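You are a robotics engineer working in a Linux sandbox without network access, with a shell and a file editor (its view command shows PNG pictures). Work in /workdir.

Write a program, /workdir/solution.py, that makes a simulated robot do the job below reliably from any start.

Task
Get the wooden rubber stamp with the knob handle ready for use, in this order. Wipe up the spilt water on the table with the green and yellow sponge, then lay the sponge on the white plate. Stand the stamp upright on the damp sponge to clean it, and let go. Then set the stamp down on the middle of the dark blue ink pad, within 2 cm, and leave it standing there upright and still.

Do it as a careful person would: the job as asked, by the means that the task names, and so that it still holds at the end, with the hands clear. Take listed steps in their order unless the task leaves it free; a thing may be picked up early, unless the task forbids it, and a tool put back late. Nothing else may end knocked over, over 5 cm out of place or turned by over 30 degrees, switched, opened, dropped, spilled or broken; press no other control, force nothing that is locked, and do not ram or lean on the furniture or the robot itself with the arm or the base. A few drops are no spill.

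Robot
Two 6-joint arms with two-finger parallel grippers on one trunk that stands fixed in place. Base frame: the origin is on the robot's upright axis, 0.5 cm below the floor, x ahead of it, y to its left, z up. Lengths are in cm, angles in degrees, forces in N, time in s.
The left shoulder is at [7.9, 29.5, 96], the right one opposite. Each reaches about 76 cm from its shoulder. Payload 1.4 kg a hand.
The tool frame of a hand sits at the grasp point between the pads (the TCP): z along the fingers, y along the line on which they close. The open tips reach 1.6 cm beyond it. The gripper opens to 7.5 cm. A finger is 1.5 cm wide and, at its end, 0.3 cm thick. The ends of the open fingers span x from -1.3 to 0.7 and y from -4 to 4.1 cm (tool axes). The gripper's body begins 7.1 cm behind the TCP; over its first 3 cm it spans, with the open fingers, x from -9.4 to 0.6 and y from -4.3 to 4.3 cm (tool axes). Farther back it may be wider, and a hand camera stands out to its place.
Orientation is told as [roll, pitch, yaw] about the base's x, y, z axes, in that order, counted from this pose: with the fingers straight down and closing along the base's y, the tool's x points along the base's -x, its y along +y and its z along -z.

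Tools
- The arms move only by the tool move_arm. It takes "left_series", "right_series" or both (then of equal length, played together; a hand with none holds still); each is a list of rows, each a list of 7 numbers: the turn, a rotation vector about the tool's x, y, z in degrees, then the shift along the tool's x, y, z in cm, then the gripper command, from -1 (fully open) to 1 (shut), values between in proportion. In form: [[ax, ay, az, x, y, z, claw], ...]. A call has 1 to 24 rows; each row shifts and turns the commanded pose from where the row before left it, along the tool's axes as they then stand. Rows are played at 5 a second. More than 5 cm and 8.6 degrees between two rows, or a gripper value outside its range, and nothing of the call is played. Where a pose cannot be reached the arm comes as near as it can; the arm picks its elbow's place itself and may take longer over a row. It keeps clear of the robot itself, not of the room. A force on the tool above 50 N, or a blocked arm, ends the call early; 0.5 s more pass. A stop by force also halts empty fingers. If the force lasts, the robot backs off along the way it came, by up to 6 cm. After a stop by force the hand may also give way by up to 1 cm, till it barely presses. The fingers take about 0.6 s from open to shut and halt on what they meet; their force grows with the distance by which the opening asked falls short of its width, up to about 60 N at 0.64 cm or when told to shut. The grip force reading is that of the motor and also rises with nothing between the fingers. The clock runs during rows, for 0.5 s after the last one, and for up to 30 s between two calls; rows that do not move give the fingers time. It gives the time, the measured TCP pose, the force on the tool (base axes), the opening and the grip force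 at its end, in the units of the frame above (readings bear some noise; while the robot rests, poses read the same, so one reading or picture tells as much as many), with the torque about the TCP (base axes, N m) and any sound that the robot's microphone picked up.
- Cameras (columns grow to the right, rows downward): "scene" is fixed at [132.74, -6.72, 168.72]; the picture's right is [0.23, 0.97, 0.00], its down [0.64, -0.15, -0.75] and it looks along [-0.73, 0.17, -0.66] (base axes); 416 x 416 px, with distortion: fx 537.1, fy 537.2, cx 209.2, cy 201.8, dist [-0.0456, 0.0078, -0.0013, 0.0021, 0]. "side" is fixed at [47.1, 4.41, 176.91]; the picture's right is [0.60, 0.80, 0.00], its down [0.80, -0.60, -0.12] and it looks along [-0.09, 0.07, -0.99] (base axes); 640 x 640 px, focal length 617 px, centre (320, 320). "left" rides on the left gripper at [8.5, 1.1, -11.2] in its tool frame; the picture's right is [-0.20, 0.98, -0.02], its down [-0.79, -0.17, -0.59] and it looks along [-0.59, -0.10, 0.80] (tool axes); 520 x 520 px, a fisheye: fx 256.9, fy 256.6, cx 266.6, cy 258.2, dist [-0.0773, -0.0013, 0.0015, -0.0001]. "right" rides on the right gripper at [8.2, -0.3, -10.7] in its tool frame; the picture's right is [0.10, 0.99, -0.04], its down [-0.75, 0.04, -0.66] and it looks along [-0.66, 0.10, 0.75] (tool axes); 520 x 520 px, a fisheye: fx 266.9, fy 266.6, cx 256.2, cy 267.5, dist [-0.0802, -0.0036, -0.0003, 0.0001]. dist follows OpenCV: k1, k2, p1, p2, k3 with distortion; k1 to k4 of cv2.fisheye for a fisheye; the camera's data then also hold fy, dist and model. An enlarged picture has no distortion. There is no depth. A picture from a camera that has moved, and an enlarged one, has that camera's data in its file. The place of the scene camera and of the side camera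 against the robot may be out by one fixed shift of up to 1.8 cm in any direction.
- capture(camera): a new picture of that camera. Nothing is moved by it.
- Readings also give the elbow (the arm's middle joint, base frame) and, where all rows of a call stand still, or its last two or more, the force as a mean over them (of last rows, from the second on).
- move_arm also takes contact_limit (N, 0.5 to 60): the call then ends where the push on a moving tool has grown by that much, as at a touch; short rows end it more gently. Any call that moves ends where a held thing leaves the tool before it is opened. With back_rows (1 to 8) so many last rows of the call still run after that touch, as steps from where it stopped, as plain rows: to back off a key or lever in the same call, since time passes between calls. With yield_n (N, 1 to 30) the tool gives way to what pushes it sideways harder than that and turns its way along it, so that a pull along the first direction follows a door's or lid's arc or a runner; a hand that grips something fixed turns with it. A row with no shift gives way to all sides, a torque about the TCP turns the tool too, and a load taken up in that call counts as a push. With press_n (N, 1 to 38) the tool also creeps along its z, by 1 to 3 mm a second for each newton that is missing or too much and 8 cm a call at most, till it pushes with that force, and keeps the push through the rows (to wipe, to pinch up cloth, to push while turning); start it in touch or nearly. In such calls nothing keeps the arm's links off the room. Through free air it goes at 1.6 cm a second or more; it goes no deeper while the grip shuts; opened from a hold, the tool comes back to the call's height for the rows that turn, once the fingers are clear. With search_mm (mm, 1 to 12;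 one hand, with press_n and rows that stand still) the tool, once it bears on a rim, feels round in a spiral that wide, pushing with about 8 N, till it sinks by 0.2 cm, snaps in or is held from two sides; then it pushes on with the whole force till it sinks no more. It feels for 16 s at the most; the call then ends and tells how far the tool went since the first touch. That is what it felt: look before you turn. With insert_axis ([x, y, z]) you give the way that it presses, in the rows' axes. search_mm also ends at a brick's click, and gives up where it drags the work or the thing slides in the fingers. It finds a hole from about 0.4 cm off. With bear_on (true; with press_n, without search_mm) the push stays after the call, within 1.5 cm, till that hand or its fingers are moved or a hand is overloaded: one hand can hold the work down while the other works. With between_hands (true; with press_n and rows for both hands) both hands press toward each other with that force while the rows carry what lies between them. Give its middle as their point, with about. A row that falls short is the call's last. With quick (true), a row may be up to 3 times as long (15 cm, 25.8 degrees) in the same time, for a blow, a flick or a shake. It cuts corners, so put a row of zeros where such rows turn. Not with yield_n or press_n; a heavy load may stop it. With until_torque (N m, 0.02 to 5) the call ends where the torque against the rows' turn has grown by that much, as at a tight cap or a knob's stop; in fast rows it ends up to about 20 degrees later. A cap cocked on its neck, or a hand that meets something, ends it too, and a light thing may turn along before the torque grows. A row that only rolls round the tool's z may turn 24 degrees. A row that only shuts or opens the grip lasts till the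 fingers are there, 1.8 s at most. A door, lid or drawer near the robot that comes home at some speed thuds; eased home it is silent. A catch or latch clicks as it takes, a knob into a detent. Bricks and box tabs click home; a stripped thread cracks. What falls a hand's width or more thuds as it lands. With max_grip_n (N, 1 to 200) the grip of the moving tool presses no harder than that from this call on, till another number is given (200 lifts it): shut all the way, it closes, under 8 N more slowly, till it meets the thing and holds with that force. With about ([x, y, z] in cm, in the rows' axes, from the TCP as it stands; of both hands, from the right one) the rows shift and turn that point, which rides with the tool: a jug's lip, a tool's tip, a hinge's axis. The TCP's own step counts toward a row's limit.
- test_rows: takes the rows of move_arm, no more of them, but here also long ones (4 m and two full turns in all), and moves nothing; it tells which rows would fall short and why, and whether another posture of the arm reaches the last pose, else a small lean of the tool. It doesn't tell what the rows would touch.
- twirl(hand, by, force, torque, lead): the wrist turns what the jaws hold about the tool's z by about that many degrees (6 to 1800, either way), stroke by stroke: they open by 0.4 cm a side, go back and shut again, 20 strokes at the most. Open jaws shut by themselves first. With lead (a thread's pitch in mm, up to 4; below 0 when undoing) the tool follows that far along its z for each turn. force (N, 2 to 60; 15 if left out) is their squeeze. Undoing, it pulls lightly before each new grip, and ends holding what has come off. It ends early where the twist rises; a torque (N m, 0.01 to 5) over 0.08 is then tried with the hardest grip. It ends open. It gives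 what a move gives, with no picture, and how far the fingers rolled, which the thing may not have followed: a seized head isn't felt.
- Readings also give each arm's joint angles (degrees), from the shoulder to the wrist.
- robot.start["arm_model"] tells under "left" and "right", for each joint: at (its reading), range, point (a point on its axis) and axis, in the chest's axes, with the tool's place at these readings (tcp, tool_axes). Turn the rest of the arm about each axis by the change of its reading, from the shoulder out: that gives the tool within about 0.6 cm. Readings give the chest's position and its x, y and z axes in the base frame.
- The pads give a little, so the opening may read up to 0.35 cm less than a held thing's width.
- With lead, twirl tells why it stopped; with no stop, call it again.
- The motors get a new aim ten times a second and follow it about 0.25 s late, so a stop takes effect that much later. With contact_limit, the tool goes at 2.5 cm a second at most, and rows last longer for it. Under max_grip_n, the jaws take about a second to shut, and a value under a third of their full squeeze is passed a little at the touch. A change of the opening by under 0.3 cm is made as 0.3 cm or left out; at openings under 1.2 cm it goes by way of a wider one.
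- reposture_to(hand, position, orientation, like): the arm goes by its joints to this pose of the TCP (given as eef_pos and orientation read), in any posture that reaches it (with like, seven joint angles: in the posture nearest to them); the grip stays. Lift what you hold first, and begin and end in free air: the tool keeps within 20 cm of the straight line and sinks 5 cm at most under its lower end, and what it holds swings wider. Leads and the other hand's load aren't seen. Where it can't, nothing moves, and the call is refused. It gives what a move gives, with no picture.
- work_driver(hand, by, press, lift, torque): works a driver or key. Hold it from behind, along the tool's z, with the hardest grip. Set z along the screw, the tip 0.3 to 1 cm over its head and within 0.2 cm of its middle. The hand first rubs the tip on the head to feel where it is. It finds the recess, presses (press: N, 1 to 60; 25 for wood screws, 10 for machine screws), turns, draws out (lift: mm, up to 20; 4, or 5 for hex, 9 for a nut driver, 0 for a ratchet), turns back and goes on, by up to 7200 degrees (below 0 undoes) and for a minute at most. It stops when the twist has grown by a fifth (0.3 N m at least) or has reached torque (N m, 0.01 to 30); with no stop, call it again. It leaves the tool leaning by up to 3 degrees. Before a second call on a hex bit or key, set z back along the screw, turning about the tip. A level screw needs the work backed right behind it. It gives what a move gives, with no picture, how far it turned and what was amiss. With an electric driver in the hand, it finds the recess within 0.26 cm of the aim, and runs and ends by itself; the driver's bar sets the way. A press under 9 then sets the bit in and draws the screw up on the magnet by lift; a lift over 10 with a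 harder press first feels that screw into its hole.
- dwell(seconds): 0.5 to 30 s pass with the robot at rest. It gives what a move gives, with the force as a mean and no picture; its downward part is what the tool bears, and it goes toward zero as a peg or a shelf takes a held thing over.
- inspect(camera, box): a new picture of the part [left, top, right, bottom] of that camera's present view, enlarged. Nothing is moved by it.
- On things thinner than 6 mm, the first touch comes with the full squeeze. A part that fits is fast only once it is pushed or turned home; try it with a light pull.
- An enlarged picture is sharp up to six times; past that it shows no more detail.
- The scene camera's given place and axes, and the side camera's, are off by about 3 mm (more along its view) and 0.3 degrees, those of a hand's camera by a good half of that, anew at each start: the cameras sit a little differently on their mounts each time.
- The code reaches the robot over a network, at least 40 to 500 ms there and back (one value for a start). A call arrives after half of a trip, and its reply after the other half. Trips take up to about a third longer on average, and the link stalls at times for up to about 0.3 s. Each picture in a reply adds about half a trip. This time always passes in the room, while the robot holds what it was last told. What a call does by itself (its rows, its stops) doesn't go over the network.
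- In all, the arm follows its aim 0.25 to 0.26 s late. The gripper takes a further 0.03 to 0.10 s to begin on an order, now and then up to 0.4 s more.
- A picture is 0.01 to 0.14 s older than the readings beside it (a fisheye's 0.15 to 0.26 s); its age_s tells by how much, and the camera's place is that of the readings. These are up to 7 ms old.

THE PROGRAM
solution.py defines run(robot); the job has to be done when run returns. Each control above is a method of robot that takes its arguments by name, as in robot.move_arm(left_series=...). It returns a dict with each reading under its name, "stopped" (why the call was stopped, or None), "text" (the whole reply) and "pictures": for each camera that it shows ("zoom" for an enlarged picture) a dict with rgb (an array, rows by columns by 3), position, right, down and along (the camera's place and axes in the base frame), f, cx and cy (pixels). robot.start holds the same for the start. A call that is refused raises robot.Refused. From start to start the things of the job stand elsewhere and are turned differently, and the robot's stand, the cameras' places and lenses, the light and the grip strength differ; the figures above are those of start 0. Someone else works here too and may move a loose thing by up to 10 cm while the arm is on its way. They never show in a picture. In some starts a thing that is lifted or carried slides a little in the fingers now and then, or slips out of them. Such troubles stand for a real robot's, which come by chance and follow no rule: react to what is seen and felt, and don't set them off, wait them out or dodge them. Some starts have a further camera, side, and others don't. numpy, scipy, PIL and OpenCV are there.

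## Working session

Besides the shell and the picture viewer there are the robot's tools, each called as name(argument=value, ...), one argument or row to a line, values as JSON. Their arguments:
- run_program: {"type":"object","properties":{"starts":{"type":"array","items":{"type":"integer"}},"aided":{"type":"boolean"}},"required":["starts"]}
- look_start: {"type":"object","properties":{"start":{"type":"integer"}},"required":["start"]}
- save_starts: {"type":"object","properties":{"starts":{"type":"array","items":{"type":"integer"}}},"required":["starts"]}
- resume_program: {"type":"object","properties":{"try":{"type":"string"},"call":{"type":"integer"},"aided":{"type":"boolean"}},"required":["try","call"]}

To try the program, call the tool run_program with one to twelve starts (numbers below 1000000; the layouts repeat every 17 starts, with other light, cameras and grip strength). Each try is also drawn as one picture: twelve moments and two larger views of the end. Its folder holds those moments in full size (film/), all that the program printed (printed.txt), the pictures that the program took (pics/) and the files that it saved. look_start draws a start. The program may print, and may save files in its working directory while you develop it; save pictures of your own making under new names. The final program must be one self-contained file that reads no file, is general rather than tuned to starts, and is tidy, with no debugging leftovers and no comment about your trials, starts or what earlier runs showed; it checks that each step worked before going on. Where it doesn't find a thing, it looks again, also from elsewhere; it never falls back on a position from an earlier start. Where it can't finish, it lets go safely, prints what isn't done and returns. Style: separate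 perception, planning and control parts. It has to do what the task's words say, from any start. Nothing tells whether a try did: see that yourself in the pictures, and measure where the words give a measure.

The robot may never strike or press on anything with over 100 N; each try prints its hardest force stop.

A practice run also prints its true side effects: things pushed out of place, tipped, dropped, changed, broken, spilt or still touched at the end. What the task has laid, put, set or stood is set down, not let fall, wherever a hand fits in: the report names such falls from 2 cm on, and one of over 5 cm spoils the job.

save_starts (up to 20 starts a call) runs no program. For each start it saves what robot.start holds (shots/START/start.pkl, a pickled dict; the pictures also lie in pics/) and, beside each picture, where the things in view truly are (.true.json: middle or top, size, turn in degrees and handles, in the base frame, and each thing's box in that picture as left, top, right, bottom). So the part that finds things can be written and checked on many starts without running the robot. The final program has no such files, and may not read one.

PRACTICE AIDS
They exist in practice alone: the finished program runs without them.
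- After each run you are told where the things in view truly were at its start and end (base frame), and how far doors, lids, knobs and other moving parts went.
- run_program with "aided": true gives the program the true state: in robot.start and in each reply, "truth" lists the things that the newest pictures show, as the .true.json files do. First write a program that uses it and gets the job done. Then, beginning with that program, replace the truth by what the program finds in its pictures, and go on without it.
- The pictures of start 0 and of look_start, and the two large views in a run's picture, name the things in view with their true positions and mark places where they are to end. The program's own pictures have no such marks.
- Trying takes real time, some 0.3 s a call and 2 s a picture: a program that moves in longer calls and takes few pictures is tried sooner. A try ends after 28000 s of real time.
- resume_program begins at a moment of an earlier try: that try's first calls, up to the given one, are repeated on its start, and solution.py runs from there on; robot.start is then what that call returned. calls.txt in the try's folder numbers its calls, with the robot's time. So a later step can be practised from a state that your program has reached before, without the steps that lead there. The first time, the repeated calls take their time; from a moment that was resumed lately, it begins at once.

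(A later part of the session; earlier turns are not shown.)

```bash
cd /workdir && ls -la . src dev && wc -l src/*.py && cat src/00_head.py src/10_geometry.py src/12_shapes.py src/13_kinematics.py
```

```text
.:
total 44
drwxr-xr-x  8 agent agent 4096 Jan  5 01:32 .
drwxr-xr-x 22 root  root  4096 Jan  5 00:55 ..
drwxr-xr-x  2 agent agent 4096 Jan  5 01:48 dev
drwxr-xr-x  2 agent agent 4096 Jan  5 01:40 pics
drwxr-xr-x  4 agent agent 4096 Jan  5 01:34 runs
drwxr-xr-x 62 agent agent 4096 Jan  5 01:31 shots
-rw-r--r--  1 agent agent 7959 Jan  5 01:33 solution.py
drwxr-xr-x  2 agent agent 4096 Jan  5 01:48 src
drwxr-xr-x  3 agent agent 4096 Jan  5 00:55 start0

dev:
total 68
drwxr-xr-x 2 agent agent 4096 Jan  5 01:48 .
drwxr-xr-x 8 agent agent 4096 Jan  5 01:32 ..
-rw-r--r-- 1 agent agent 1311 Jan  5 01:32 cam.py
-rw-r--r-- 1 agent agent 2524 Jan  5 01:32 col.py
-rw-r--r-- 1 agent agent 1048 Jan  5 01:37 grip.py
-rw-r--r-- 1 agent agent 1957 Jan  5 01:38 lib.py
-rw-r--r-- 1 agent agent  855 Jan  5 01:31 m1.py
-rw-r--r-- 1 agent agent  788 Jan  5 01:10 mont.py
-rw-r--r-- 1 agent agent 2313 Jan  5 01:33 probe2.py
-rw-r--r-- 1 agent agent 1319 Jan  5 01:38 t1.py
-rw-r--r-- 1 agent agent 1650 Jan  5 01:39 t2.py
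-rw-r--r-- 1 agent agent 1472 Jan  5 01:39 t3.py
-rw-r--r-- 1 agent agent 1454 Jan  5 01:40 t4.py
-rw-r--r-- 1 agent agent 1077 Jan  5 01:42 t5.py
-rw-r--r-- 1 agent agent 1173 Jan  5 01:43 t6.py
-rw-r--r-- 1 agent agent  740 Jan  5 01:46 t7.py
-rw-r--r-- 1 agent agent 1600 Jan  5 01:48 t8.py

src:
total 80
drwxr-xr-x 2 agent agent  4096 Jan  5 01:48 .
drwxr-xr-x 8 agent agent  4096 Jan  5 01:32 ..
-rw-r--r-- 1 agent agent   623 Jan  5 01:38 00_head.py
-rw-r--r-- 1 agent agent  2077 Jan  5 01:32 10_geometry.py
-rw-r--r-- 1 agent agent  4749 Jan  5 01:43 12_shapes.py
-rw-r--r-- 1 agent agent  3561 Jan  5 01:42 13_kinematics.py
-rw-r--r-- 1 agent agent 12861 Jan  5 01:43 14_pictures.py
-rw-r--r-- 1 agent agent 20105 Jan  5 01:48 16_world.py
-rw-r--r-- 1 agent agent 13367 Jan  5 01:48 30_planning.py
   18 src/00_head.py
   78 src/10_geometry.py
  111 src/12_shapes.py
   68 src/13_kinematics.py
  292 src/14_pictures.py
  404 src/16_world.py
  272 src/30_planning.py
 1243 total
"""Wipe up the water, lay the sponge on the plate, clean the stamp on it and ink it.

Lengths are in cm and angles in degrees. Poses are 4 x 4 matrices in the base frame.

Perception finds the things by colour and fits their outlines in all cameras at once, which
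also tells where the hand truly is. Planning picks hands, grasps and paths that are within
reach and clear. Control carries them out, looking again before and after every step.
"""

from functools import lru_cache
from itertools import product

import cv2
import numpy as np
from scipy.spatial import ConvexHull
from scipy.spatial.transform import Rotation


# ----------------------------------------------------------------------------
# Geometry
# ----------------------------------------------------------------------------

UP = np.array([0.0, 0.0, 1.0])


def unit(v):
    return v / np.maximum(np.linalg.norm(v, axis=-1, keepdims=True), 1e-12)


def frame(position=(0, 0, 0), axes=None):
    """A 4 x 4 pose."""
    pose = np.eye(4)
    pose[:3, 3] = position
    if axes is not None:
        pose[:3, :3] = axes
    return pose


def inverse(pose):
    return frame(-pose[:3, :3].T @ pose[:3, 3], pose[:3, :3].T)


def apply(pose, points):
    return np.asarray(points, float) @ pose[:3, :3].T + pose[:3, 3]


def shifted(pose, shift):
    return frame(pose[:3, 3] + shift, pose[:3, :3])


def turn(vector):
    """The rotation matrix of a rotation vector in degrees."""
    return cv2.Rodrigues(np.radians(np.asarray(vector, float)))[0]


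def turn_vector(axes):
    return Rotation.from_matrix(axes).as_rotvec(degrees=True)


def turn_onto(a, b):
    """The least rotation that takes direction a to direction b."""
    axis = np.cross(a, b)
    return turn(unit(axis) * np.degrees(np.arctan2(np.linalg.norm(axis), np.dot(a, b))))


def level(position, yaw):
    return frame(position, turn([0, 0, yaw]))


def yaw_of(pose):
    return np.degrees(np.arctan2(pose[1, 0], pose[0, 0]))


def tilt_of(pose):
    return np.degrees(np.arccos(np.clip(pose[2, 2], -1, 1)))


def wrap(angle, period=360.0):
    return (angle + period / 2) % period - period / 2


def gap(a, b):
    """Distance and angle between two poses."""
    return (np.linalg.norm(a[:3, 3] - b[:3, 3]),
            np.linalg.norm(turn_vector(a[:3, :3].T @ b[:3, :3])))


def between(a, b, step=3.0, angle=6.0):
    """Poses on the straight way from a (left out) to b."""
    distance, swing = gap(a, b)
    count = max(1, int(np.ceil(max(distance / step, swing / angle))))
    vector = turn_vector(a[:3, :3].T @ b[:3, :3])
    return [frame(a[:3, 3] + s * (b[:3, 3] - a[:3, 3]), a[:3, :3] @ turn(s * vector))
            for s in np.arange(1, count + 1) / count]


class Solid:
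    """A convex body."""

    def __init__(self, *rings, colour=None):
        hull = ConvexHull(np.vstack(rings))
        self.points = hull.points[hull.vertices]
        self.faces = np.unique(hull.equations.round(5), axis=0)
        self.colour = colour

    def distance(self, points):
        """A lower bound on the points' distance from the body; below 0 inside."""
        return (points @ self.faces[:, :3].T + self.faces[:, 3]).max(-1)

    def hides(self, eye, points, margin):
        """Which of the points the body, grown by margin, hides from the eye."""
        start = self.faces[:, :3] @ eye + self.faces[:, 3] - margin
        slope = (points - eye) @ self.faces[:, :3].T + 1e-9
        crossing = -start / slope
        enters = np.where(slope < 0, crossing, 0).max(1)
        leaves = np.where(slope > 0, crossing, 1).min(1)
        return enters < leaves

    def outline(self, eye, spacing):
        """Points along the outline seen from the eye, with its direction at each."""
        along = unit(self.points.mean(0) - eye)
        rays = (self.points - eye) @ turn_onto(along, UP).T
        flat = rays[:, :2] / rays[:, 2:]
        corners = self.points[cv2.convexHull(np.float32(1e3 * flat), returnPoints=False)[:, 0]]
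        sides = np.roll(corners, -1, 0) - corners
        ends = np.r_[0, np.cumsum(np.linalg.norm(sides, axis=1))]
        marks = np.arange(spacing / 2, ends[-1], spacing)
        side = np.searchsorted(ends, marks) - 1
        direction = unit(sides[side])
        return corners[side] + direction * (marks - ends[side])[:, None], direction


def ring(radius, z, count=16):
    angles = np.arange(count) * 2 * np.pi / count
    return np.column_stack([radius * np.cos(angles), radius * np.sin(angles), np.full(count, z)])


def rounded(length, width, radius, z):
    """The rim of a rectangle with round corners."""
    arc = ring(radius, z, 12)[:4] + [length / 2 - radius, width / 2 - radius, 0]
    return np.vstack([arc * [a, b, 1] for a, b in product((1, -1), repeat=2)])


def grid(xs, ys, zs):
    return np.array(list(product(xs, ys, zs)), float)


# ----------------------------------------------------------------------------
# Shapes. A thing's frame sits in the middle of its underside, x along its length.
# ----------------------------------------------------------------------------

SPONGE_SIZE = np.array([9.5, 6.5, 3.2])
PAD_HEIGHT = 1.4
PLATE_RADIUS, PLATE_HEIGHT, PLATE_WELL = 8.6, 1.95, 0.6
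KNOB_RADIUS, KNOB_HEIGHT, STAMP_HEIGHT = 1.5, 6.0, 7.9
TABLE_HEIGHT = 76.0  # nominal; it is measured at each start

SHAPES = {
    "sponge": [
        Solid(rounded(9.5, 6.5, 0.9, 2.45), rounded(9.5, 6.5, 0.9, 3.0),
              rounded(9.2, 6.2, 0.8, 3.2), colour="green"),
        Solid(rounded(9.2, 6.2, 0.8, 0), rounded(9.5, 6.5, 0.9, 0.2),
              rounded(9.5, 6.5, 0.9, 2.45), colour="yellow")],
    "plate": [
        Solid(ring(5, 0), ring(PLATE_RADIUS, PLATE_HEIGHT - 0.1, 72), colour="white")],
    "pad": [
        Solid(rounded(9.5, 6.5, 0.2, 0), rounded(10, 7, 0.3, 0.3), rounded(10, 7, 0.3, 0.8),
              rounded(8.8, 5.8, 0.1, PAD_HEIGHT), colour="navy")],
    "stamp": [
        Solid(rounded(5, 2.6, 0.05, 0), rounded(5.4, 3, 0.15, 0.55), rounded(5.4, 3, 0.15, 2.05),
              colour="brown"),
        Solid(ring(0.8, 2.2), ring(0.6, 4.1), colour="dark"),
        Solid(ring(0.6, 4.1), ring(KNOB_RADIUS, KNOB_HEIGHT), ring(1.3, 7.4),
              [[0, 0, STAMP_HEIGHT]], colour="dark")],
}

# The ways in which a thing can lie, as a turn from its proper stance, which comes first.
STANCES = {
    "sponge": [(0, 0, 0), (180, 0, 0)],
    "plate": [(0, 0, 0)],
    "pad": [(0, 0, 0)],
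    "stamp": [(0, 0, 0), (90, 0, 0), (-90, 0, 0), (0, 100, 0), (0, -100, 0)],
}

SHELF = np.array([[-10, -43, 79.5], [15, 43, 85.0]])  # the robot's plate that carries the arms
TRUNK = [Solid(grid(*SHELF.T)), Solid(grid((-9, -2), (-3.5, 3.5), (85, 150)))]


@lru_cache(None)
def gripper_shape(opening):
    """The fingers' ends, their roots, the body and the motor, in the tool frame."""
    h = opening / 2
    knuckle = grid((-6, 0.6), (h, h + 2), [-3.5])
    end = np.vstack([grid((-0.9, 0.6), (h, h + 0.35), [1.6]), knuckle])
    root = np.vstack([grid((-9.4, 0.6), (h, h + 3.5), (-4.7, -7)), knuckle])
    return [Solid(end), Solid(end * [1, -1, 1]), Solid(root), Solid(root * [1, -1, 1]),
            Solid(grid((-9.6, 0.6), (-4.5, 4.5), (-5.7, -10.5))),
            Solid(grid((-7.6, -1.2), (-3.2, 3.2), (-10, -21)))]


def link_shape(a, b, radius):
    """A prism round the line from a to b."""
    way = unit(b - a)
    rim = ring(radius, 0, 6) @ turn_onto(UP, way).T
    return Solid(rim + a - 0.7 * radius * way, rim + b + 0.7 * radius * way)


def angle_about(axis, a, b):
    """Signed angles from a to b about axis, for stacks of vectors."""
    return np.degrees(np.arctan2(np.sum(axis * np.cross(a, b), -1), np.sum(a * b, -1)))


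class Kinematics:
    """An arm with an upright first joint, three parallel ones and a two-joint wrist."""

    JOINTS = [0, 1, 3, 4, 5, 6]

    def __init__(self, model, chest):
        self.at = np.array(model["at"])[self.JOINTS]
        self.limits = np.array(model["range"])[self.JOINTS]
        self.points = apply(chest, np.array(model["point"])[self.JOINTS])
        self.axes = unit(np.array(model["axis"])[self.JOINTS] @ chest[:3, :3].T)
        tool_axes = Rotation.from_matrix(np.transpose(model["tool_axes"])).as_matrix()
        self.tool = chest @ frame(model["tcp"], tool_axes)
        self.base = self.points[0]
        crossing = self.points[5] + self.axes[5] * (
            (self.points[4] - self.points[5]) @ self.axes[5])
        self.crossing = apply(inverse(self.tool), crossing)
        self.outward = np.cross(self.axes[1], UP)
        plane = np.column_stack([self.outward, UP]) @ [1, 1j]
        self.links = np.diff((np.vstack([self.points[:4], crossing]) - self.base) @ plane)

    def forward(self, angles):
        """The tool's pose, and the joints' places and axes."""
        moved, places, axes = np.eye(4), [], []
        for point, axis, change in zip(self.points, self.axes, angles - self.at):
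            places.append(apply(moved, point))
            axes.append(moved[:3, :3] @ axis)
            spin = turn(axis * change)
            moved = moved @ frame(point - spin @ point, spin)
        return moved @ self.tool, np.array(places), np.array(axes)

    def solve(self, poses, offsets):
        """Joint readings for a stack of poses, and the degrees left to the nearest limit."""
        spin = poses[:, :3, :3] @ self.tool[:3, :3].T
        crossing = poses[:, :3, 3] + poses[:, :3, :3] @ self.crossing - self.base
        outward = unit(crossing * [1, 1, 0])
        pitch_axis = np.cross(UP, outward)
        roll_axis = spin @ self.axes[5]
        side = np.sign(np.cross(self.axes[1], self.axes[5]) @ self.axes[4])
        yaw_axis = side * unit(np.cross(pitch_axis, roll_axis))
        pitch = wrap(angle_about(pitch_axis, outward, yaw_axis)
                     - angle_about(self.axes[1], self.outward, self.axes[4]))
        root, upper, fore, hand = self.links
        wrist = (np.sum(crossing * outward, 1) + 1j * crossing[:, 2]
                 - root - hand * np.exp(-1j * np.radians(pitch)))
        cosine = (abs(wrist) ** 2 - abs(upper) ** 2 - abs(fore) ** 2) / (2 * abs(upper * fore))
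        bend = np.exp(-1j * np.arccos(np.clip(cosine, -1, 1)))
        shoulder = -np.angle(wrist / (abs(upper) + abs(fore) * bend) / upper, deg=True)
        elbow = -np.angle(bend * upper / fore, deg=True)
        angles = self.at - offsets + np.column_stack([
            angle_about(self.axes[0], self.outward, outward),
            shoulder,
            elbow,
            pitch - shoulder - elbow,
            angle_about(yaw_axis, pitch_axis, roll_axis)
            - angle_about(self.axes[4], self.axes[1], self.axes[5]),
            angle_about(roll_axis, yaw_axis, spin @ self.axes[4])])
        middle = self.limits.mean(1)
        angles = middle + wrap(angles - middle)
        spare = np.minimum(angles - self.limits[:, 0], self.limits[:, 1] - angles).min(1)
        straight = np.where(cosine < 1, -np.angle(bend, deg=True), 100 * (1 - cosine))
        return angles, np.minimum(spare, (straight - 20) / 2)
```

```bash
cd /workdir && cat src/14_pictures.py
```

```text
# ----------------------------------------------------------------------------
# Perception: pictures and colours
# ----------------------------------------------------------------------------

# A tone is (light, red, blue): logarithms of a colour, taken against the table's colour.
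TONE = np.array([[1 / 3, 1 / 3, 1 / 3], [1, -1, 0], [-0.5, -0.5, 1]], np.float32)

# For each colour: the test on a tone, and how the tone changes on entering it.
COLOURS = {
    "green": (lambda light, red, blue: red < -0.25, (-0.2, -1, 0)),
    "yellow": (lambda light, red, blue: (blue < -0.28) & (abs(red - 0.04) < 0.15), (0, 0, -1)),
    "navy": (lambda light, red, blue: (blue > 0.3) & (light < -0.4), (-0.5, 0, 0.7)),
    "brown": (lambda light, red, blue: (red > 0.12) & (red > -0.3 * blue) & (light < -0.15),
              (-0.3, 1.5, -0.3)),
    "dark": (lambda light, red, blue: (light < -0.6) & (red > -0.05), (-1, 0, 0)),
    "white": (lambda light, red, blue: (blue > 0.05) & (light > -0.6), (1.5, 0, 3)),
}


def has_colour(colour, tone):
    return COLOURS[colour][0](*np.moveaxis(tone, -1, 0))


def blur(image, sigma):
    return cv2.GaussianBlur(np.float32(image), (0, 0), sigma)


def disc(radius):
    return cv2.getStructuringElement(cv2.MORPH_ELLIPSE, (2 * int(round(radius)) + 1,) * 2)


def doubt(shift=0, swing=0, growth=0, lever=(0, 0, 0)):
    """Columns of likely changes: shift, rotation vector and relative growth.

    The swing is about a pivot from which the origin lies at lever.
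    """
    columns = np.diag(np.r_[np.ones(3) * shift, np.ones(3) * swing, growth])
    columns[:3, 3:6] = np.cross(np.radians(columns[3:6, 3:6]), lever).T
    return columns[:, columns.any(0)]


class Estimate:
    """An uncertain pose and size, in the base frame or relative to a parent."""

    def __init__(self, pose, spread=doubt(), parent=None):
        self.scale = 1.0
        self.reset(pose, spread, parent)

    def reset(self, pose, spread=doubt(), parent=None):
        self.prior, self.size, self.spread, self.parent = pose, self.scale, spread, parent
        self.local = pose
        self.drift = np.zeros(spread.shape[1])
        self.variance = np.eye(len(self.drift))

    def nudge(self, step):
        self.drift = self.drift + step
        change = self.spread @ self.drift
        self.local = frame(self.prior[:3, 3] + change[:3], turn(change[3:6]) @ self.prior[:3, :3])
        self.scale = self.size * (1 + change[6])

    @property
    def pose(self):
        return self.parent.pose @ self.local if self.parent else self.local

    @property
    def place(self):
        return self.pose[:3, 3]

    def chain(self):
        return [self] + (self.parent.chain() if self.parent else [])


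class Thing(Estimate):
    """One of the job's things. known: it has been found; seen: the last look confirmed it."""

    def __init__(self, name):
        super().__init__(np.eye(4))
        self.name, self.parts = name, SHAPES[name]
        self.points = np.vstack([part.points for part in self.parts])
        self.known = self.seen = False


def camera_pose(data):
    axes = np.column_stack([data["right"], data["down"], data["along"]])
    return frame(data["position"], Rotation.from_matrix(axes).as_matrix())


class Picture:
    """A picture with its lens and the estimate of its camera's pose."""

    def __init__(self, data, camera, wood=None):
        self.rgb = np.float32(data["rgb"])
        self.camera, self.wood = camera, wood
        self.focal = np.array([data["f"], data.get("fy", data["f"])])
        self.centre = np.array([data["cx"], data["cy"]]) - 0.5
        self.fisheye = data.get("model") == "fisheye"
        self.dist = np.asarray(data.get("dist", np.zeros(5)), float)

    @property
    def eye(self):
        return self.camera.place

    def pixels(self, points):
        x, y, z = np.moveaxis(apply(inverse(self.camera.pose), points), -1, 0)
        if self.fisheye:
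            radius = np.maximum(np.hypot(x, y), 1e-9)
            angle = np.minimum(np.arctan2(radius, z), 1.9)
            gain = angle * np.polyval([*self.dist[3::-1], 1], angle ** 2) / radius
            flat = [x * gain, y * gain]
        else:
            x, y = x / np.maximum(z, 0.1), y / np.maximum(z, 0.1)
            square = np.minimum(x * x + y * y, 1.5)
            k1, k2, p1, p2, k3 = self.dist
            gain = np.polyval([k3, k2, k1, 1], square) + 2 * (p1 * y + p2 * x)
            flat = [x * gain + p2 * square, y * gain + p1 * square]
        return np.stack(flat, -1) * self.focal + self.centre

    def rays(self, pixels):
        """Directions in the camera's axes."""
        flat = (np.reshape(pixels, (-1, 1, 2)) - self.centre) / self.focal
        lens = cv2.fisheye if self.fisheye else cv2
        flat = lens.undistortPoints(flat, np.eye(3), self.dist)[:, 0]
        return unit(np.column_stack([flat, np.ones(len(flat))]))

    def covers(self, pixels):
        size = np.array(self.rgb.shape[1::-1])
        inside = np.all((pixels > 1) & (pixels < size - 2), -1)
        if self.fisheye:
            inside &= np.linalg.norm(pixels - self.centre, axis=-1) < 0.47 * size[0]
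        return inside

    def colours(self, pixels, sigma=0):
        """The colours at a two-dimensional array of pixels."""
        return cv2.remap(blur(self.rgb, sigma) if sigma else self.rgb, np.float32(pixels), None,
                         cv2.INTER_LINEAR, borderMode=cv2.BORDER_REPLICATE)

    def tones(self, colours):
        return np.log((colours + 6) / (self.wood + 6)) @ TONE.T

    def density(self, point):
        """Pixels to a cm at that point."""
        return self.focal[0] / np.linalg.norm(point - self.eye)

    def learn_wood(self, points):
        """Takes the table's colour from points that mostly lie on bare table."""
        pixels = self.pixels(points)
        pixels = pixels[self.covers(pixels)]
        colours = self.colours(pixels[None])[0] if len(pixels) > 20 else self.rgb.reshape(-1, 3)
        colours = colours[colours.sum(1) >= 0.6 * np.percentile(colours.sum(1), 85)]
        blue = np.log(colours + 6) @ TONE[2]
        self.wood = np.median(colours[blue <= np.percentile(blue, 25) + 0.05], 0)


class Chart:
    """A level grid of square cells; rows run along x and columns along y."""

    def __init__(self, low, high, cell):
        self.low, self.cell = np.array(low[:2], float), cell
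        axes = [np.arange(a, b, cell) for a, b in zip(low[:2], high[:2])]
        self.places = np.stack(np.meshgrid(*axes, indexing="ij"), -1)

    def points(self, z):
        return np.dstack([self.places, np.full(self.places.shape[:2], z)])

    def tones(self, picture, z):
        """The picture laid onto the plane at height z, and which cells it covers."""
        points = self.points(z)
        pixels = picture.pixels(points)
        sigma = 0.25 * self.cell * picture.density(points.mean((0, 1)))
        return picture.tones(picture.colours(pixels, sigma)), picture.covers(pixels)

    def read(self, layer, points):
        cells = np.round((np.asarray(points)[..., :2] - self.low) / self.cell).astype(int)
        cells = np.clip(cells, 0, np.array(layer.shape[:2]) - 1)
        return layer[cells[..., 0], cells[..., 1]]


# ----------------------------------------------------------------------------
# Perception: outlines and fitting
# ----------------------------------------------------------------------------

class Edges:
    """The pieces of a thing's outline found in one picture.

    screens are (solid, pose, margin) that may hide it; reach is the search range in cm.
    """

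    def __init__(self, picture, thing, screens, reach):
        self.picture, self.thing = picture, thing
        pose, eye = thing.pose, picture.eye
        self.density = picture.density(pose[:3, 3])
        own_eye = apply(inverse(pose), eye) / thing.scale
        points, normals = [np.zeros((0, 3))], [np.zeros((0, 3))]
        self.whole = self.expected = 0
        for part in thing.parts:
            marks, ways = part.outline(own_eye, 0.3 if thing.name == "stamp" else 0.6)
            places = apply(pose, marks * thing.scale)
            shown = picture.covers(picture.pixels(places))
            for other in thing.parts:
                if other is not part and part.colour != "green":
                    shown &= ~other.hides(own_eye, 2 * marks - own_eye, 0.15)
            self.whole += len(marks)
            for solid, where, margin in screens:
                back = inverse(where)
                shown &= ~solid.hides(apply(back, eye), apply(back, places), margin)
            self.expected += shown.sum()
            if shown.any():
                middle = apply(pose, part.points.mean(0) * thing.scale)
                found, planes = self._search(places[shown], ways[shown] @ pose[:3, :3].T,
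                                             middle, part.colour, reach)
                points.append(marks[shown][found])
                normals.append(planes[found])
        self.points, self.normals = np.vstack(points), np.vstack(normals)
        self.noise = np.hypot(0.03, 0.35 / self.density)

    def _search(self, places, ways, middle, colour, reach):
        """Looks across the outline for the edge; gives the planes through it and the eye."""
        picture = self.picture
        pixels = picture.pixels(places)
        along = unit(picture.pixels(places + 0.05 * ways) - pixels)
        out = along[:, ::-1] * [1, -1]
        out *= np.sign(np.sum(out * (pixels - picture.pixels(middle)), 1))[:, None]
        step = max(0.6, self.density / 30)
        count = int(max(reach * self.density, 2.5) / step) + 4
        offsets = np.arange(-count, count + 1) * step
        line = pixels[:, None] + out[:, None] * offsets[:, None]
        colours = np.mean([picture.colours(line + k * step * along[:, None])
                           for k in (-1.5, 0, 1.5)], 0)
        tones = picture.tones(colours)
        level = tones @ COLOURS[colour][1]
        rise = level[:, 2:-6] - level[:, 6:-2]
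        nearness = 1 - 0.4 * abs(offsets[4:-4]) / offsets[-5]
        best = np.argmax(rise * has_colour(colour, tones[:, :-8]) * nearness, 1)
        rows = np.arange(len(best))
        window = colours[rows[:, None], best[:, None] + np.arange(9)]
        contrast = window[:, 0] - window[:, -1]
        share = (np.einsum("nkc,nc->nk", window - window[:, -1:], contrast)
                 / (np.sum(contrast ** 2, 1)[:, None] + 1))
        edge = pixels + out * (offsets[best] + (share.clip(0, 1).sum(1) - 0.5) * step)[:, None]
        found = ((level[rows, best] - level[rows, best + 8] > 0.2)
                 & has_colour(colour, tones[rows, best]) & picture.covers(edge)
                 & (best > 0) & (best < rise.shape[1] - 1))
        return found, unit(np.cross(picture.rays(edge), picture.rays(edge + along)))

    def misses(self):
        """How far, in cm, the model's outline lies from each edge."""
        view = inverse(self.picture.camera.pose) @ self.thing.pose
        return np.sum(apply(view, self.points * self.thing.scale) * self.normals, 1)

    def matched(self):
        return int(np.sum(abs(self.misses()) < 0.06 + 2 * self.noise))


def agreement(edges):
    """The share of the outline in view that lies on edges in the pictures."""
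    return sum(e.matched() for e in edges) / (sum(e.expected for e in edges) + 8)


def confirmed(edges):
    return agreement(edges) > 0.45 and sum(e.matched() for e in edges) >= 25


def adjust(edges, nodes, slack):
    """Moves the nodes so that the outlines fit the edges: a robust Gauss-Newton step."""
    edges = [e for e in edges if len(e.points) > 3]
    if not edges or not nodes:
        return
    misses = [e.misses() for e in edges]
    slopes = []
    for node in nodes:
        moves = [node in e.thing.chain() + e.picture.camera.chain() for e in edges]
        for step in 1e-3 * np.eye(len(node.drift)):
            node.nudge(step)
            slopes.append(np.concatenate([1e3 * (e.misses() - old) if moved else 0 * old
                                          for e, old, moved in zip(edges, misses, moves)]))
            node.nudge(-step)
    slopes, misses = np.array(slopes), np.concatenate(misses)
    noise = np.concatenate([np.full(len(e.points), e.noise) for e in edges])
    drift = np.concatenate([node.drift for node in nodes])
    step = np.zeros(len(drift))
    for width in (slack, slack / 2, slack / 4, slack / 8):
        outlying = (misses + step @ slopes) / (1.5 * noise + width)
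        weighted = slopes / ((2 * noise) ** 2 * (1 + outlying ** 2))
        variance = np.linalg.inv(weighted @ slopes.T + np.eye(len(step)))
        step = -variance @ (weighted @ misses + drift)
    first = 0
    for node in nodes:
        own = slice(first, first + len(node.drift))
        node.nudge(step[own])
        node.variance, first = variance[own, own], own.stop
```

```bash
cd /workdir && cat src/16_world.py
```

```text
# ----------------------------------------------------------------------------
# Perception: the arms, the things and the table
# ----------------------------------------------------------------------------

SIDES = ("left", "right")
FINGERS_DOWN = np.diag([-1.0, 1.0, -1.0])
ZONE = Chart((10, -65), (95, 65), 0.5)

# For each thing: its telling colour, that colour's height, and a radius that the colour
# fills and one that it stays within.
MARKS = {"plate": ("white", 1.9, 8.3, 9.5), "pad": ("navy", 1.0, 4.7, 6.5),
         "sponge": ("green", 3.0, 4.4, 6.2), "stamp": ("brown", 1.6, 2.4, 4.5)}


class Arm:
    """What is known of an arm. Its readings are off by joint offsets and a shift of its base;
    both are learnt from the hand camera."""

    FIRST_DOUBT = np.array([1.0, 1.5, 1.5, 2.5, 2.5, 2.5, 1.0, 1.0, 1.0])
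    FRESH_DOUBT = np.array([0.1, 0.15, 0.2, 0.35, 0.35, 0.35, 0.08, 0.08, 0.1])

    def __init__(self, side, start):
        self.side = side
        chest = frame(start["chest position"], np.transpose(start["chest axes"]))
        self.kinematics = Kinematics(start["arm_model"][side], chest)
        self.error = np.zeros(9)
        self.hand = Estimate(np.eye(4))
        self.take_readings(start)
        mount = inverse(self.read_pose) @ camera_pose(start["pictures"][side])
        self.camera = Estimate(mount, parent=self.hand)
        self.housing = apply(mount, grid((-1.2, 1.2), (-1.2, 1.2), (-2.3, 0)))
        # At the start the TCP is within about a centimetre of its reading.
        variance, slopes = np.diag(self.FIRST_DOUBT ** 2), self._slopes()[:3]
        gain = variance @ slopes.T @ np.linalg.inv(slopes @ variance @ slopes.T + np.eye(3))
        self.variance = variance - gain @ slopes @ variance

    def take_readings(self, reply):
        def own(name):
            return np.array(reply[f"{self.side}_{name}"], float)

        axes = Rotation.from_euler("xyz", own("orientation"), degrees=True).as_matrix()
        self.read_pose = frame(own("eef_pos"), axes @ FINGERS_DOWN)
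        self.angles = own("joint angles")[Kinematics.JOINTS]
        self.opening = float(own("opening"))
        self.force = own("mean force" if f"{self.side}_mean force" in reply else "force")
        self.hand.reset(self.pose_at(self.angles))

    def pose_at(self, angles):
        return shifted(self.kinematics.forward(angles + self.error[:6])[0], self.error[6:])

    def solve(self, poses):
        """Joint readings that bring the hand to these true poses, and the degrees to spare."""
        return self.kinematics.solve(frame(-self.error[6:]) @ np.asarray(poses), self.error[:6])

    def spine(self, angles):
        """Points along the arm, from its foot to the wrist's outer motor."""
        _, places, axes = self.kinematics.forward(angles + self.error[:6])
        crossing = places[5] + axes[5] * ((places[4] - places[5]) @ axes[5])
        motor = crossing + 6 * unit(places[4] - crossing)
        return np.vstack([places[0] - 5 * UP, places[1:4], crossing, motor]) + self.error[6:]

    def screens(self, angles, with_camera=True):
        pose, spine = self.pose_at(angles), self.spine(angles)
        screens = [(link_shape(a, b, 4.8), np.eye(4), 0.3) for a, b in zip(spine, spine[1:])]
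        if with_camera:
            stalk = Solid(self.housing, grid([-2], (-0.5, 0.5), (-12.5, -11.5)))
            screens += [(solid, pose, 0.6) for solid in self.gripper() + [stalk]]
        return screens

    def gripper(self):
        return gripper_shape(round(max(self.opening, 0), 1))

    def _slopes(self):
        """How the hand's place and turn change with each error."""
        pose, places, axes = self.kinematics.forward(self.angles + self.error[:6])
        return np.block([[np.radians(np.cross(axes, pose[:3, 3] - places)).T, np.eye(3)],
                         [axes.T, np.zeros((3, 3))]])

    def loosen(self):
        self.variance = self.variance + np.diag(self.FRESH_DOUBT ** 2)
        slopes = self._slopes()
        spread = np.linalg.cholesky(slopes @ self.variance @ slopes.T)
        self.hand.reset(self.pose_at(self.angles), np.vstack([spread, np.zeros(6)]))

    def learn(self):
        gain = self.variance @ self._slopes().T @ np.linalg.inv(self.hand.spread[:6]).T
        self.error = self.error + gain @ self.hand.drift
        self.variance = self.variance - gain @ (np.eye(6) - self.hand.variance) @ gain.T
        self.hand.reset(self.pose_at(self.angles))

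    @property
    def calibrated(self):
        slopes = self._slopes()[3:]
        return np.trace(slopes @ self.variance @ slopes.T) < 2.0


class World:
    """Where everything is, kept up to date from pictures."""

    def __init__(self, start):
        self.arms = {side: Arm(side, start) for side in SIDES}
        self.cameras = {name: self.arms[name].camera if name in SIDES
                        else Estimate(camera_pose(data))
                        for name, data in start["pictures"].items()}
        self.fixed = [name for name in self.cameras if name not in SIDES]
        self.things = {name: Thing(name) for name in MARKS}
        self.table = TABLE_HEIGHT
        self.bare = np.linalg.norm(ZONE.places - (50, 0), axis=-1) < 25
        self.clutter = np.full(self.bare.shape, 99.0)  # distance from what isn't bare table
        self.outside = np.zeros(self.bare.shape)  # distance from the area among the things
        self.cover = {}

    def picture(self, name, data, wood=None):
        picture = Picture(data, self.cameras[name], wood)
        if wood is None:
            picture.learn_wood(ZONE.points(self.table)[self.bare][::3])
        return picture

    def standing(self):
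        return [t for t in self.things.values() if t.known and t.parent is None]

    def robot_screens(self, picture):
        if picture not in self.cover:
            self.cover[picture] = [(solid, np.eye(4), 1.0) for solid in TRUNK] + [
                screen for arm in self.arms.values()
                for screen in arm.screens(arm.angles, arm.camera is not picture.camera)]
        return self.cover[picture] + [
            (solid, arm.hand.pose, 0.3) for arm in self.arms.values()
            if arm.camera is picture.camera for solid in arm.gripper()]

    def screens(self, picture, thing=None, margin=0.25):
        """What may hide the thing, or the table, in this picture."""
        others = [t for t in self.things.values()
                  if t.known and t is not thing and (thing is None or t.name != "plate")]
        if thing is not None and thing.name == "stamp":
            others = [t for t in others if apply(t.pose, t.points)[:, 2].max() > thing.place[2] + 1]
        return self.robot_screens(picture) + [(part, t.pose, margin)
                                              for t in others for part in t.parts]

    def fit(self, pictures, things, nodes, reaches):
        """Adjusts the nodes over narrowing search ranges; gives the last edges."""
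        for reach in reaches:
            edges = [Edges(p, t, self.screens(p, t), reach) for p in pictures for t in things]
            adjust(edges, nodes, reach)
        return edges

    def top(self, name):
        """The middle of the surface on which a thing of this name bears others."""
        height = {"plate": PLATE_WELL, "pad": PAD_HEIGHT, "sponge": SPONGE_SIZE[2]}[name]
        thing = self.things[name]
        middle = apply(thing.pose, UP * height / 2)
        return middle + UP * height / 2

    def ground(self, name, point):
        """The height of what lies under a thing of this name at that point."""
        height = self.table
        for other in self.standing():
            if list(MARKS).index(other.name) < list(MARKS).index(name) and name != "pad":
                x, y, _ = abs(apply(inverse(other.pose), [*point[:2], other.place[2]]))
                half = other.points.max(0)
                if np.hypot(x, y) < half[0] if other.name == "plate" else (
                        x < half[0] and y < half[1]):
                    height = max(height, self.top(other.name)[2])
        return height

    def stand(self, thing, pose):
        """Takes the thing to be resting at about this pose."""
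        lowest = apply(pose, thing.points)[:, 2].min()
        if thing.name in ("plate", "pad") or (tilt_of(pose) < 4 and lowest < self.table + 0.35):
            thing.reset(level([*pose[:2, 3], self.table], yaw_of(pose)),
                        doubt((1, 1, 0), (0, 0, 0 if thing.name == "plate" else 15),
                              0 if thing.known else 0.02))
        else:
            lean = 2 if thing.name == "sponge" else 8
            thing.reset(pose, doubt((1, 1, 0.3), (lean, lean, 15)))

    def hold(self, thing, arm, local):
        """Takes the thing to be in the hand at about this pose."""
        swing = (2, 8, 2) if thing.name == "sponge" else (6, 12, 6)
        thing.reset(local, doubt((0.5, 0.15, 0.5), swing, lever=local[:3, 3]), arm.hand)

    def sightings(self, name, picture):
        """Up to three points at which the picture shows the thing's colour in the right size."""
        colour, height, inner, outer = MARKS[name]
        tones, covered = ZONE.tones(picture, self.table + height)
        mask = has_colour(colour, tones)
        if name == "sponge":
            mask |= has_colour("yellow", tones)
        if name == "stamp":
            mask &= tones[..., 2] < -0.13
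        span = np.arange(-outer - 1.5, outer + 1.6, ZONE.cell)
        radius = np.hypot(*np.meshgrid(span, span))
        core, rim = radius < inner, (radius > outer) & (radius < outer + 1.5)
        score = cv2.filter2D(np.float32(mask & covered), -1, core / core.sum() - rim / rim.sum())
        points = ZONE.points(self.table + height)
        for _ in range(3):
            best = np.unravel_index(score.argmax(), score.shape)
            if score[best] < 0.25:
                return
            yield points[best]
            score[np.linalg.norm(points - points[best], axis=-1) < outer] = 0

    def guesses(self, thing, picture, stances):
        """Resting poses of the thing that would explain the sightings in a picture."""
        levels = {self.table} | {self.top(t.name)[2] for t in self.standing() if t.name != "stamp"}
        mark = thing.parts[0].points.mean(0)
        for sighting in self.sightings(thing.name, picture):
            ray = sighting - picture.eye
            for height in levels:
                point = sighting + ray * (height - self.table) / ray[2]
                if abs(self.ground(thing.name, point) - height) > 0.01:
                    continue
                for stance, yaw in product(stances, range(0, 180, 180 if thing.name == "plate" else 30)):
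                    axes = turn([0, 0, yaw]) @ turn(stance)
                    lowest = (thing.points @ axes[2]).min()
                    yield frame([*(point - axes @ mark)[:2], height - lowest], axes)

    def search(self, thing, pictures):
        """Looks for the thing all over the table; tells whether it was found."""
        former, size = thing.pose, thing.scale
        trials = []
        for stances, picture in product((STANCES[thing.name][:1], STANCES[thing.name][1:]), pictures):
            rough = []
            for guess in self.guesses(thing, picture, stances):
                thing.scale = size
                self.stand(thing, guess)
                edges = self.fit([picture], [thing], [thing], (1.6, 1.0, 0.5))
                rough.append((agreement(edges) * edges[0].matched(), thing.pose))
            for _, pose in sorted(rough, key=lambda trial: -trial[0])[:3]:
                thing.scale = size
                self.stand(thing, pose)
                edges = self.fit(pictures, [thing], [thing], (1.0, 0.5, 0.3))
                if confirmed(edges):
                    trials.append((agreement(edges), thing.pose, thing.scale))
            if any(trial[0] > 0.75 for trial in trials):
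                break
        _, pose, thing.scale = max(trials, key=lambda trial: trial[0], default=(0, former, size))
        thing.known = thing.known or bool(trials)
        self.stand(thing, pose)
        return bool(trials)

    def follow(self, thing, pictures):
        """Finds a standing thing again: near its last place, or else anywhere."""
        former = thing.pose
        if thing.known:
            self.stand(thing, former)
            edges = self.fit(pictures, [thing], [thing], (0.8, 0.4, 0.3))
            if confirmed(edges) and agreement(edges) > 0.65:
                return
            if not confirmed(edges):
                self.stand(thing, former)
        self.search(thing, pictures)

    def follow_held(self, thing, arm, pictures):
        """Finds how a held thing sits in the fingers, between which it may slide and swing."""
        former, trials = thing.local, []
        for swing in (0, 15, -15, 30, -30, 50, -50, 70, -70, 90, -90):
            self.hold(thing, arm, frame(axes=turn([0, swing, 0])) @ former)
            edges = self.fit(pictures, [thing], [thing], (1.2, 0.8, 0.5, 0.3))
            if confirmed(edges):
                trials.append((agreement(edges), thing.local))
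                if agreement(edges) > (0.7 if thing.name == "stamp" else 0.5):
                    break
        self.hold(thing, arm, max(trials, key=lambda trial: trial[0], default=(0, former))[1])

    def update(self, pictures):
        """Brings the things, and the hands whose pictures are given, up to date."""
        self.cover = {}
        fixed = [p for p in pictures if p.camera.parent is None]
        arms = [arm for arm in self.arms.values() if any(p.camera is arm.camera for p in pictures)]
        loose = [t for t in self.things.values() if t.parent is None]
        for thing in loose:
            self.follow(thing, fixed)
        for arm in arms:
            self.align(arm, [p for p in pictures if p.camera is arm.camera])
        for thing in self.things.values():
            for arm in arms:
                if thing.parent is arm.hand:
                    self.follow_held(thing, arm, pictures)
            if arms and thing in loose:
                self.follow(thing, pictures)
        things = [t for t in self.things.values()
                  if t.known and confirmed(self.fit(pictures, [t], [], (0.3,)))]
        edges = self.fit(pictures, things, things + [arm.hand for arm in arms], (0.4, 0.3))
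        for thing in self.things.values():
            thing.seen = thing in things
        for arm in arms:
            arm.learn()
        return edges

    def align(self, arm, pictures):
        """Finds the hand's true pose from the standing things in its own camera."""
        reaches = (1.0, 0.5, 0.3) if arm.calibrated else (3, 2, 1, 0.5, 0.3)
        arm.loosen()
        hand, trials = arm.hand, [(0, np.zeros(6))]
        for swing in [(0, 0, 0), *product((-1.2, 1.2), repeat=3)]:
            hand.nudge(np.r_[0, 0, 0, swing] - hand.drift)
            edges = self.fit(pictures, self.standing(), [hand], reaches)
            trials.append((sum(e.matched() for e in edges if confirmed([e])), hand.drift))
            if agreement(edges) > 0.7:
                break
        hand.reset(hand.prior, hand.spread)
        hand.nudge(max(trials, key=lambda trial: trial[0])[1])

    def calibrate(self, pictures):
        """Settles the table's height, the things' sizes and the fixed cameras' poses."""
        self.cover = {}
        table = Estimate(frame(UP * TABLE_HEIGHT), doubt((0, 0, 1.2)))
        table.nudge((self.table - TABLE_HEIGHT) / 1.2)
        things, cameras = self.standing(), [self.cameras[name] for name in self.fixed]
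        for camera in cameras:
            camera.reset(camera.pose, doubt(0.3, 0.2))
        for thing in things:
            size = thing.scale
            growth = 0.04 if thing.name == "plate" else 0.012
            thing.scale = 1.0
            thing.reset(level([*thing.place[:2], 0], yaw_of(thing.pose)),
                        doubt((2, 2, 0), (0, 0, 10), growth), table)
            thing.nudge([0, 0, 0, (size - 1) / growth])
        edges = self.fit(pictures, things, [table] + cameras + things, (1.5, 1.0, 0.5, 0.3, 0.2))
        self.table = table.place[2]
        for node in cameras + things:
            node.reset(node.pose)
        return edges

    def marks(self, pictures, chart):
        """For each picture and cell: the table's tone against that of the wood around it.

        Cells that a picture doesn't show are masked.
        """
        points, layers = chart.points(self.table), []
        for picture in pictures:
            tones, shown = chart.tones(picture, self.table)
            shown &= unit(picture.eye - points)[..., 2] > 0.35
            for solid, pose, margin in self.screens(picture, margin=0.5):
                back = inverse(pose)
                shown[shown] = ~solid.hides(apply(back, picture.eye), apply(back, points[shown]),
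                                            margin)
            tones = local_mean(tones, shown, 0.2 / chart.cell)
            wood = shown & (abs(tint(tones) + 0.02) < 0.1) & (tones[..., 0] > -0.9)
            for _ in range(3):
                excess = tones - local_mean(tones, wood, 3 / chart.cell)
                wood &= tint(excess) < 0.025
            layers.append(np.where(shown[..., None], excess, np.nan))
        return np.ma.masked_invalid(layers)

    def map_table(self, pictures):
        """Finds the bare table round the things; gives the points of the spilt water on it."""
        layers = self.marks(pictures, ZONE)
        places = np.array([t.place[:2] for t in self.standing()])
        remoteness = np.linalg.norm(ZONE.places - places.mean(0), axis=-1)
        water = find_puddle(layers.mean(0), ZONE.cell, np.exp(-(remoteness / 50) ** 2))
        foreign = (abs(tint(layers)).min(0) > 0.07).filled(False) & ~grown(water, 3)
        foreign = cv2.morphologyEx(np.uint8(foreign), cv2.MORPH_OPEN, disc(1))
        self.clutter = distance_from(foreign) * ZONE.cell
        corners = (np.vstack([places, ZONE.places[water]]) - ZONE.low)[:, ::-1] / ZONE.cell
        among = cv2.fillConvexPoly(0 * foreign, cv2.convexHull(np.int32(corners)), 1)
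        self.outside = distance_from(among) * ZONE.cell
        self.bare = (self.outside < 14) & (self.clutter > 2) & ~water
        return ZONE.points(self.table)[water]


def tint(tones):
    """Water makes the wood bluer and less red, whatever the light."""
    return tones[..., 2] - tones[..., 1]


def local_mean(values, valid, sigma):
    return blur(values * valid[..., None], sigma) / (blur(valid, sigma)[..., None] + 1e-3)


def grown(mask, radius):
    return cv2.dilate(np.uint8(mask), disc(radius)) > 0


def distance_from(mask):
    return np.minimum(cv2.distanceTransform(np.uint8(mask == 0), cv2.DIST_L2, 5), 500)


def find_puddle(excess, cell, likelihood):
    """The best even, roundish patch that is a little bluer than the wood all round it."""
    known, excess = ~np.ma.getmaskarray(excess)[..., 0], excess.filled(0)
    wet = cv2.morphologyEx(np.uint8(tint(excess) > 0.035), cv2.MORPH_OPEN, disc(1 / cell))
    count, labels = cv2.connectedComponents(wet)
    best, best_score = np.zeros(wet.shape, bool), 0.15
    for label in range(1, count):
        patch = labels == label
        area = patch.sum() * cell ** 2
        if not 8 < area < 150:
            continue
        shore = grown(patch, 1.5 / cell) & ~grown(patch, 0.5 / cell)
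        if known[shore].mean() < 0.5:
            continue
        tone = np.median(excess[patch], 0) - np.median(excess[shore & known], 0)
        contrast = tint(tone) - np.percentile(abs(tint(excess[shore & known])), 85)
        narrow, wide = np.sqrt(np.linalg.eigvalsh(np.cov(np.nonzero(patch))))
        unevenness = np.ptp(np.percentile(excess[patch][:, 0], [10, 90]))
        score = (min(contrast, 0.06) * min(area, 25) * known[shore].mean()
                 * likelihood[patch].mean() * np.exp(-(unevenness / 0.3) ** 4))
        if tint(tone) < 0.2 and -0.4 < tone[0] < 0.2 and wide < 2.5 * narrow and score > best_score:
            best, best_score = patch, score
    return best
```

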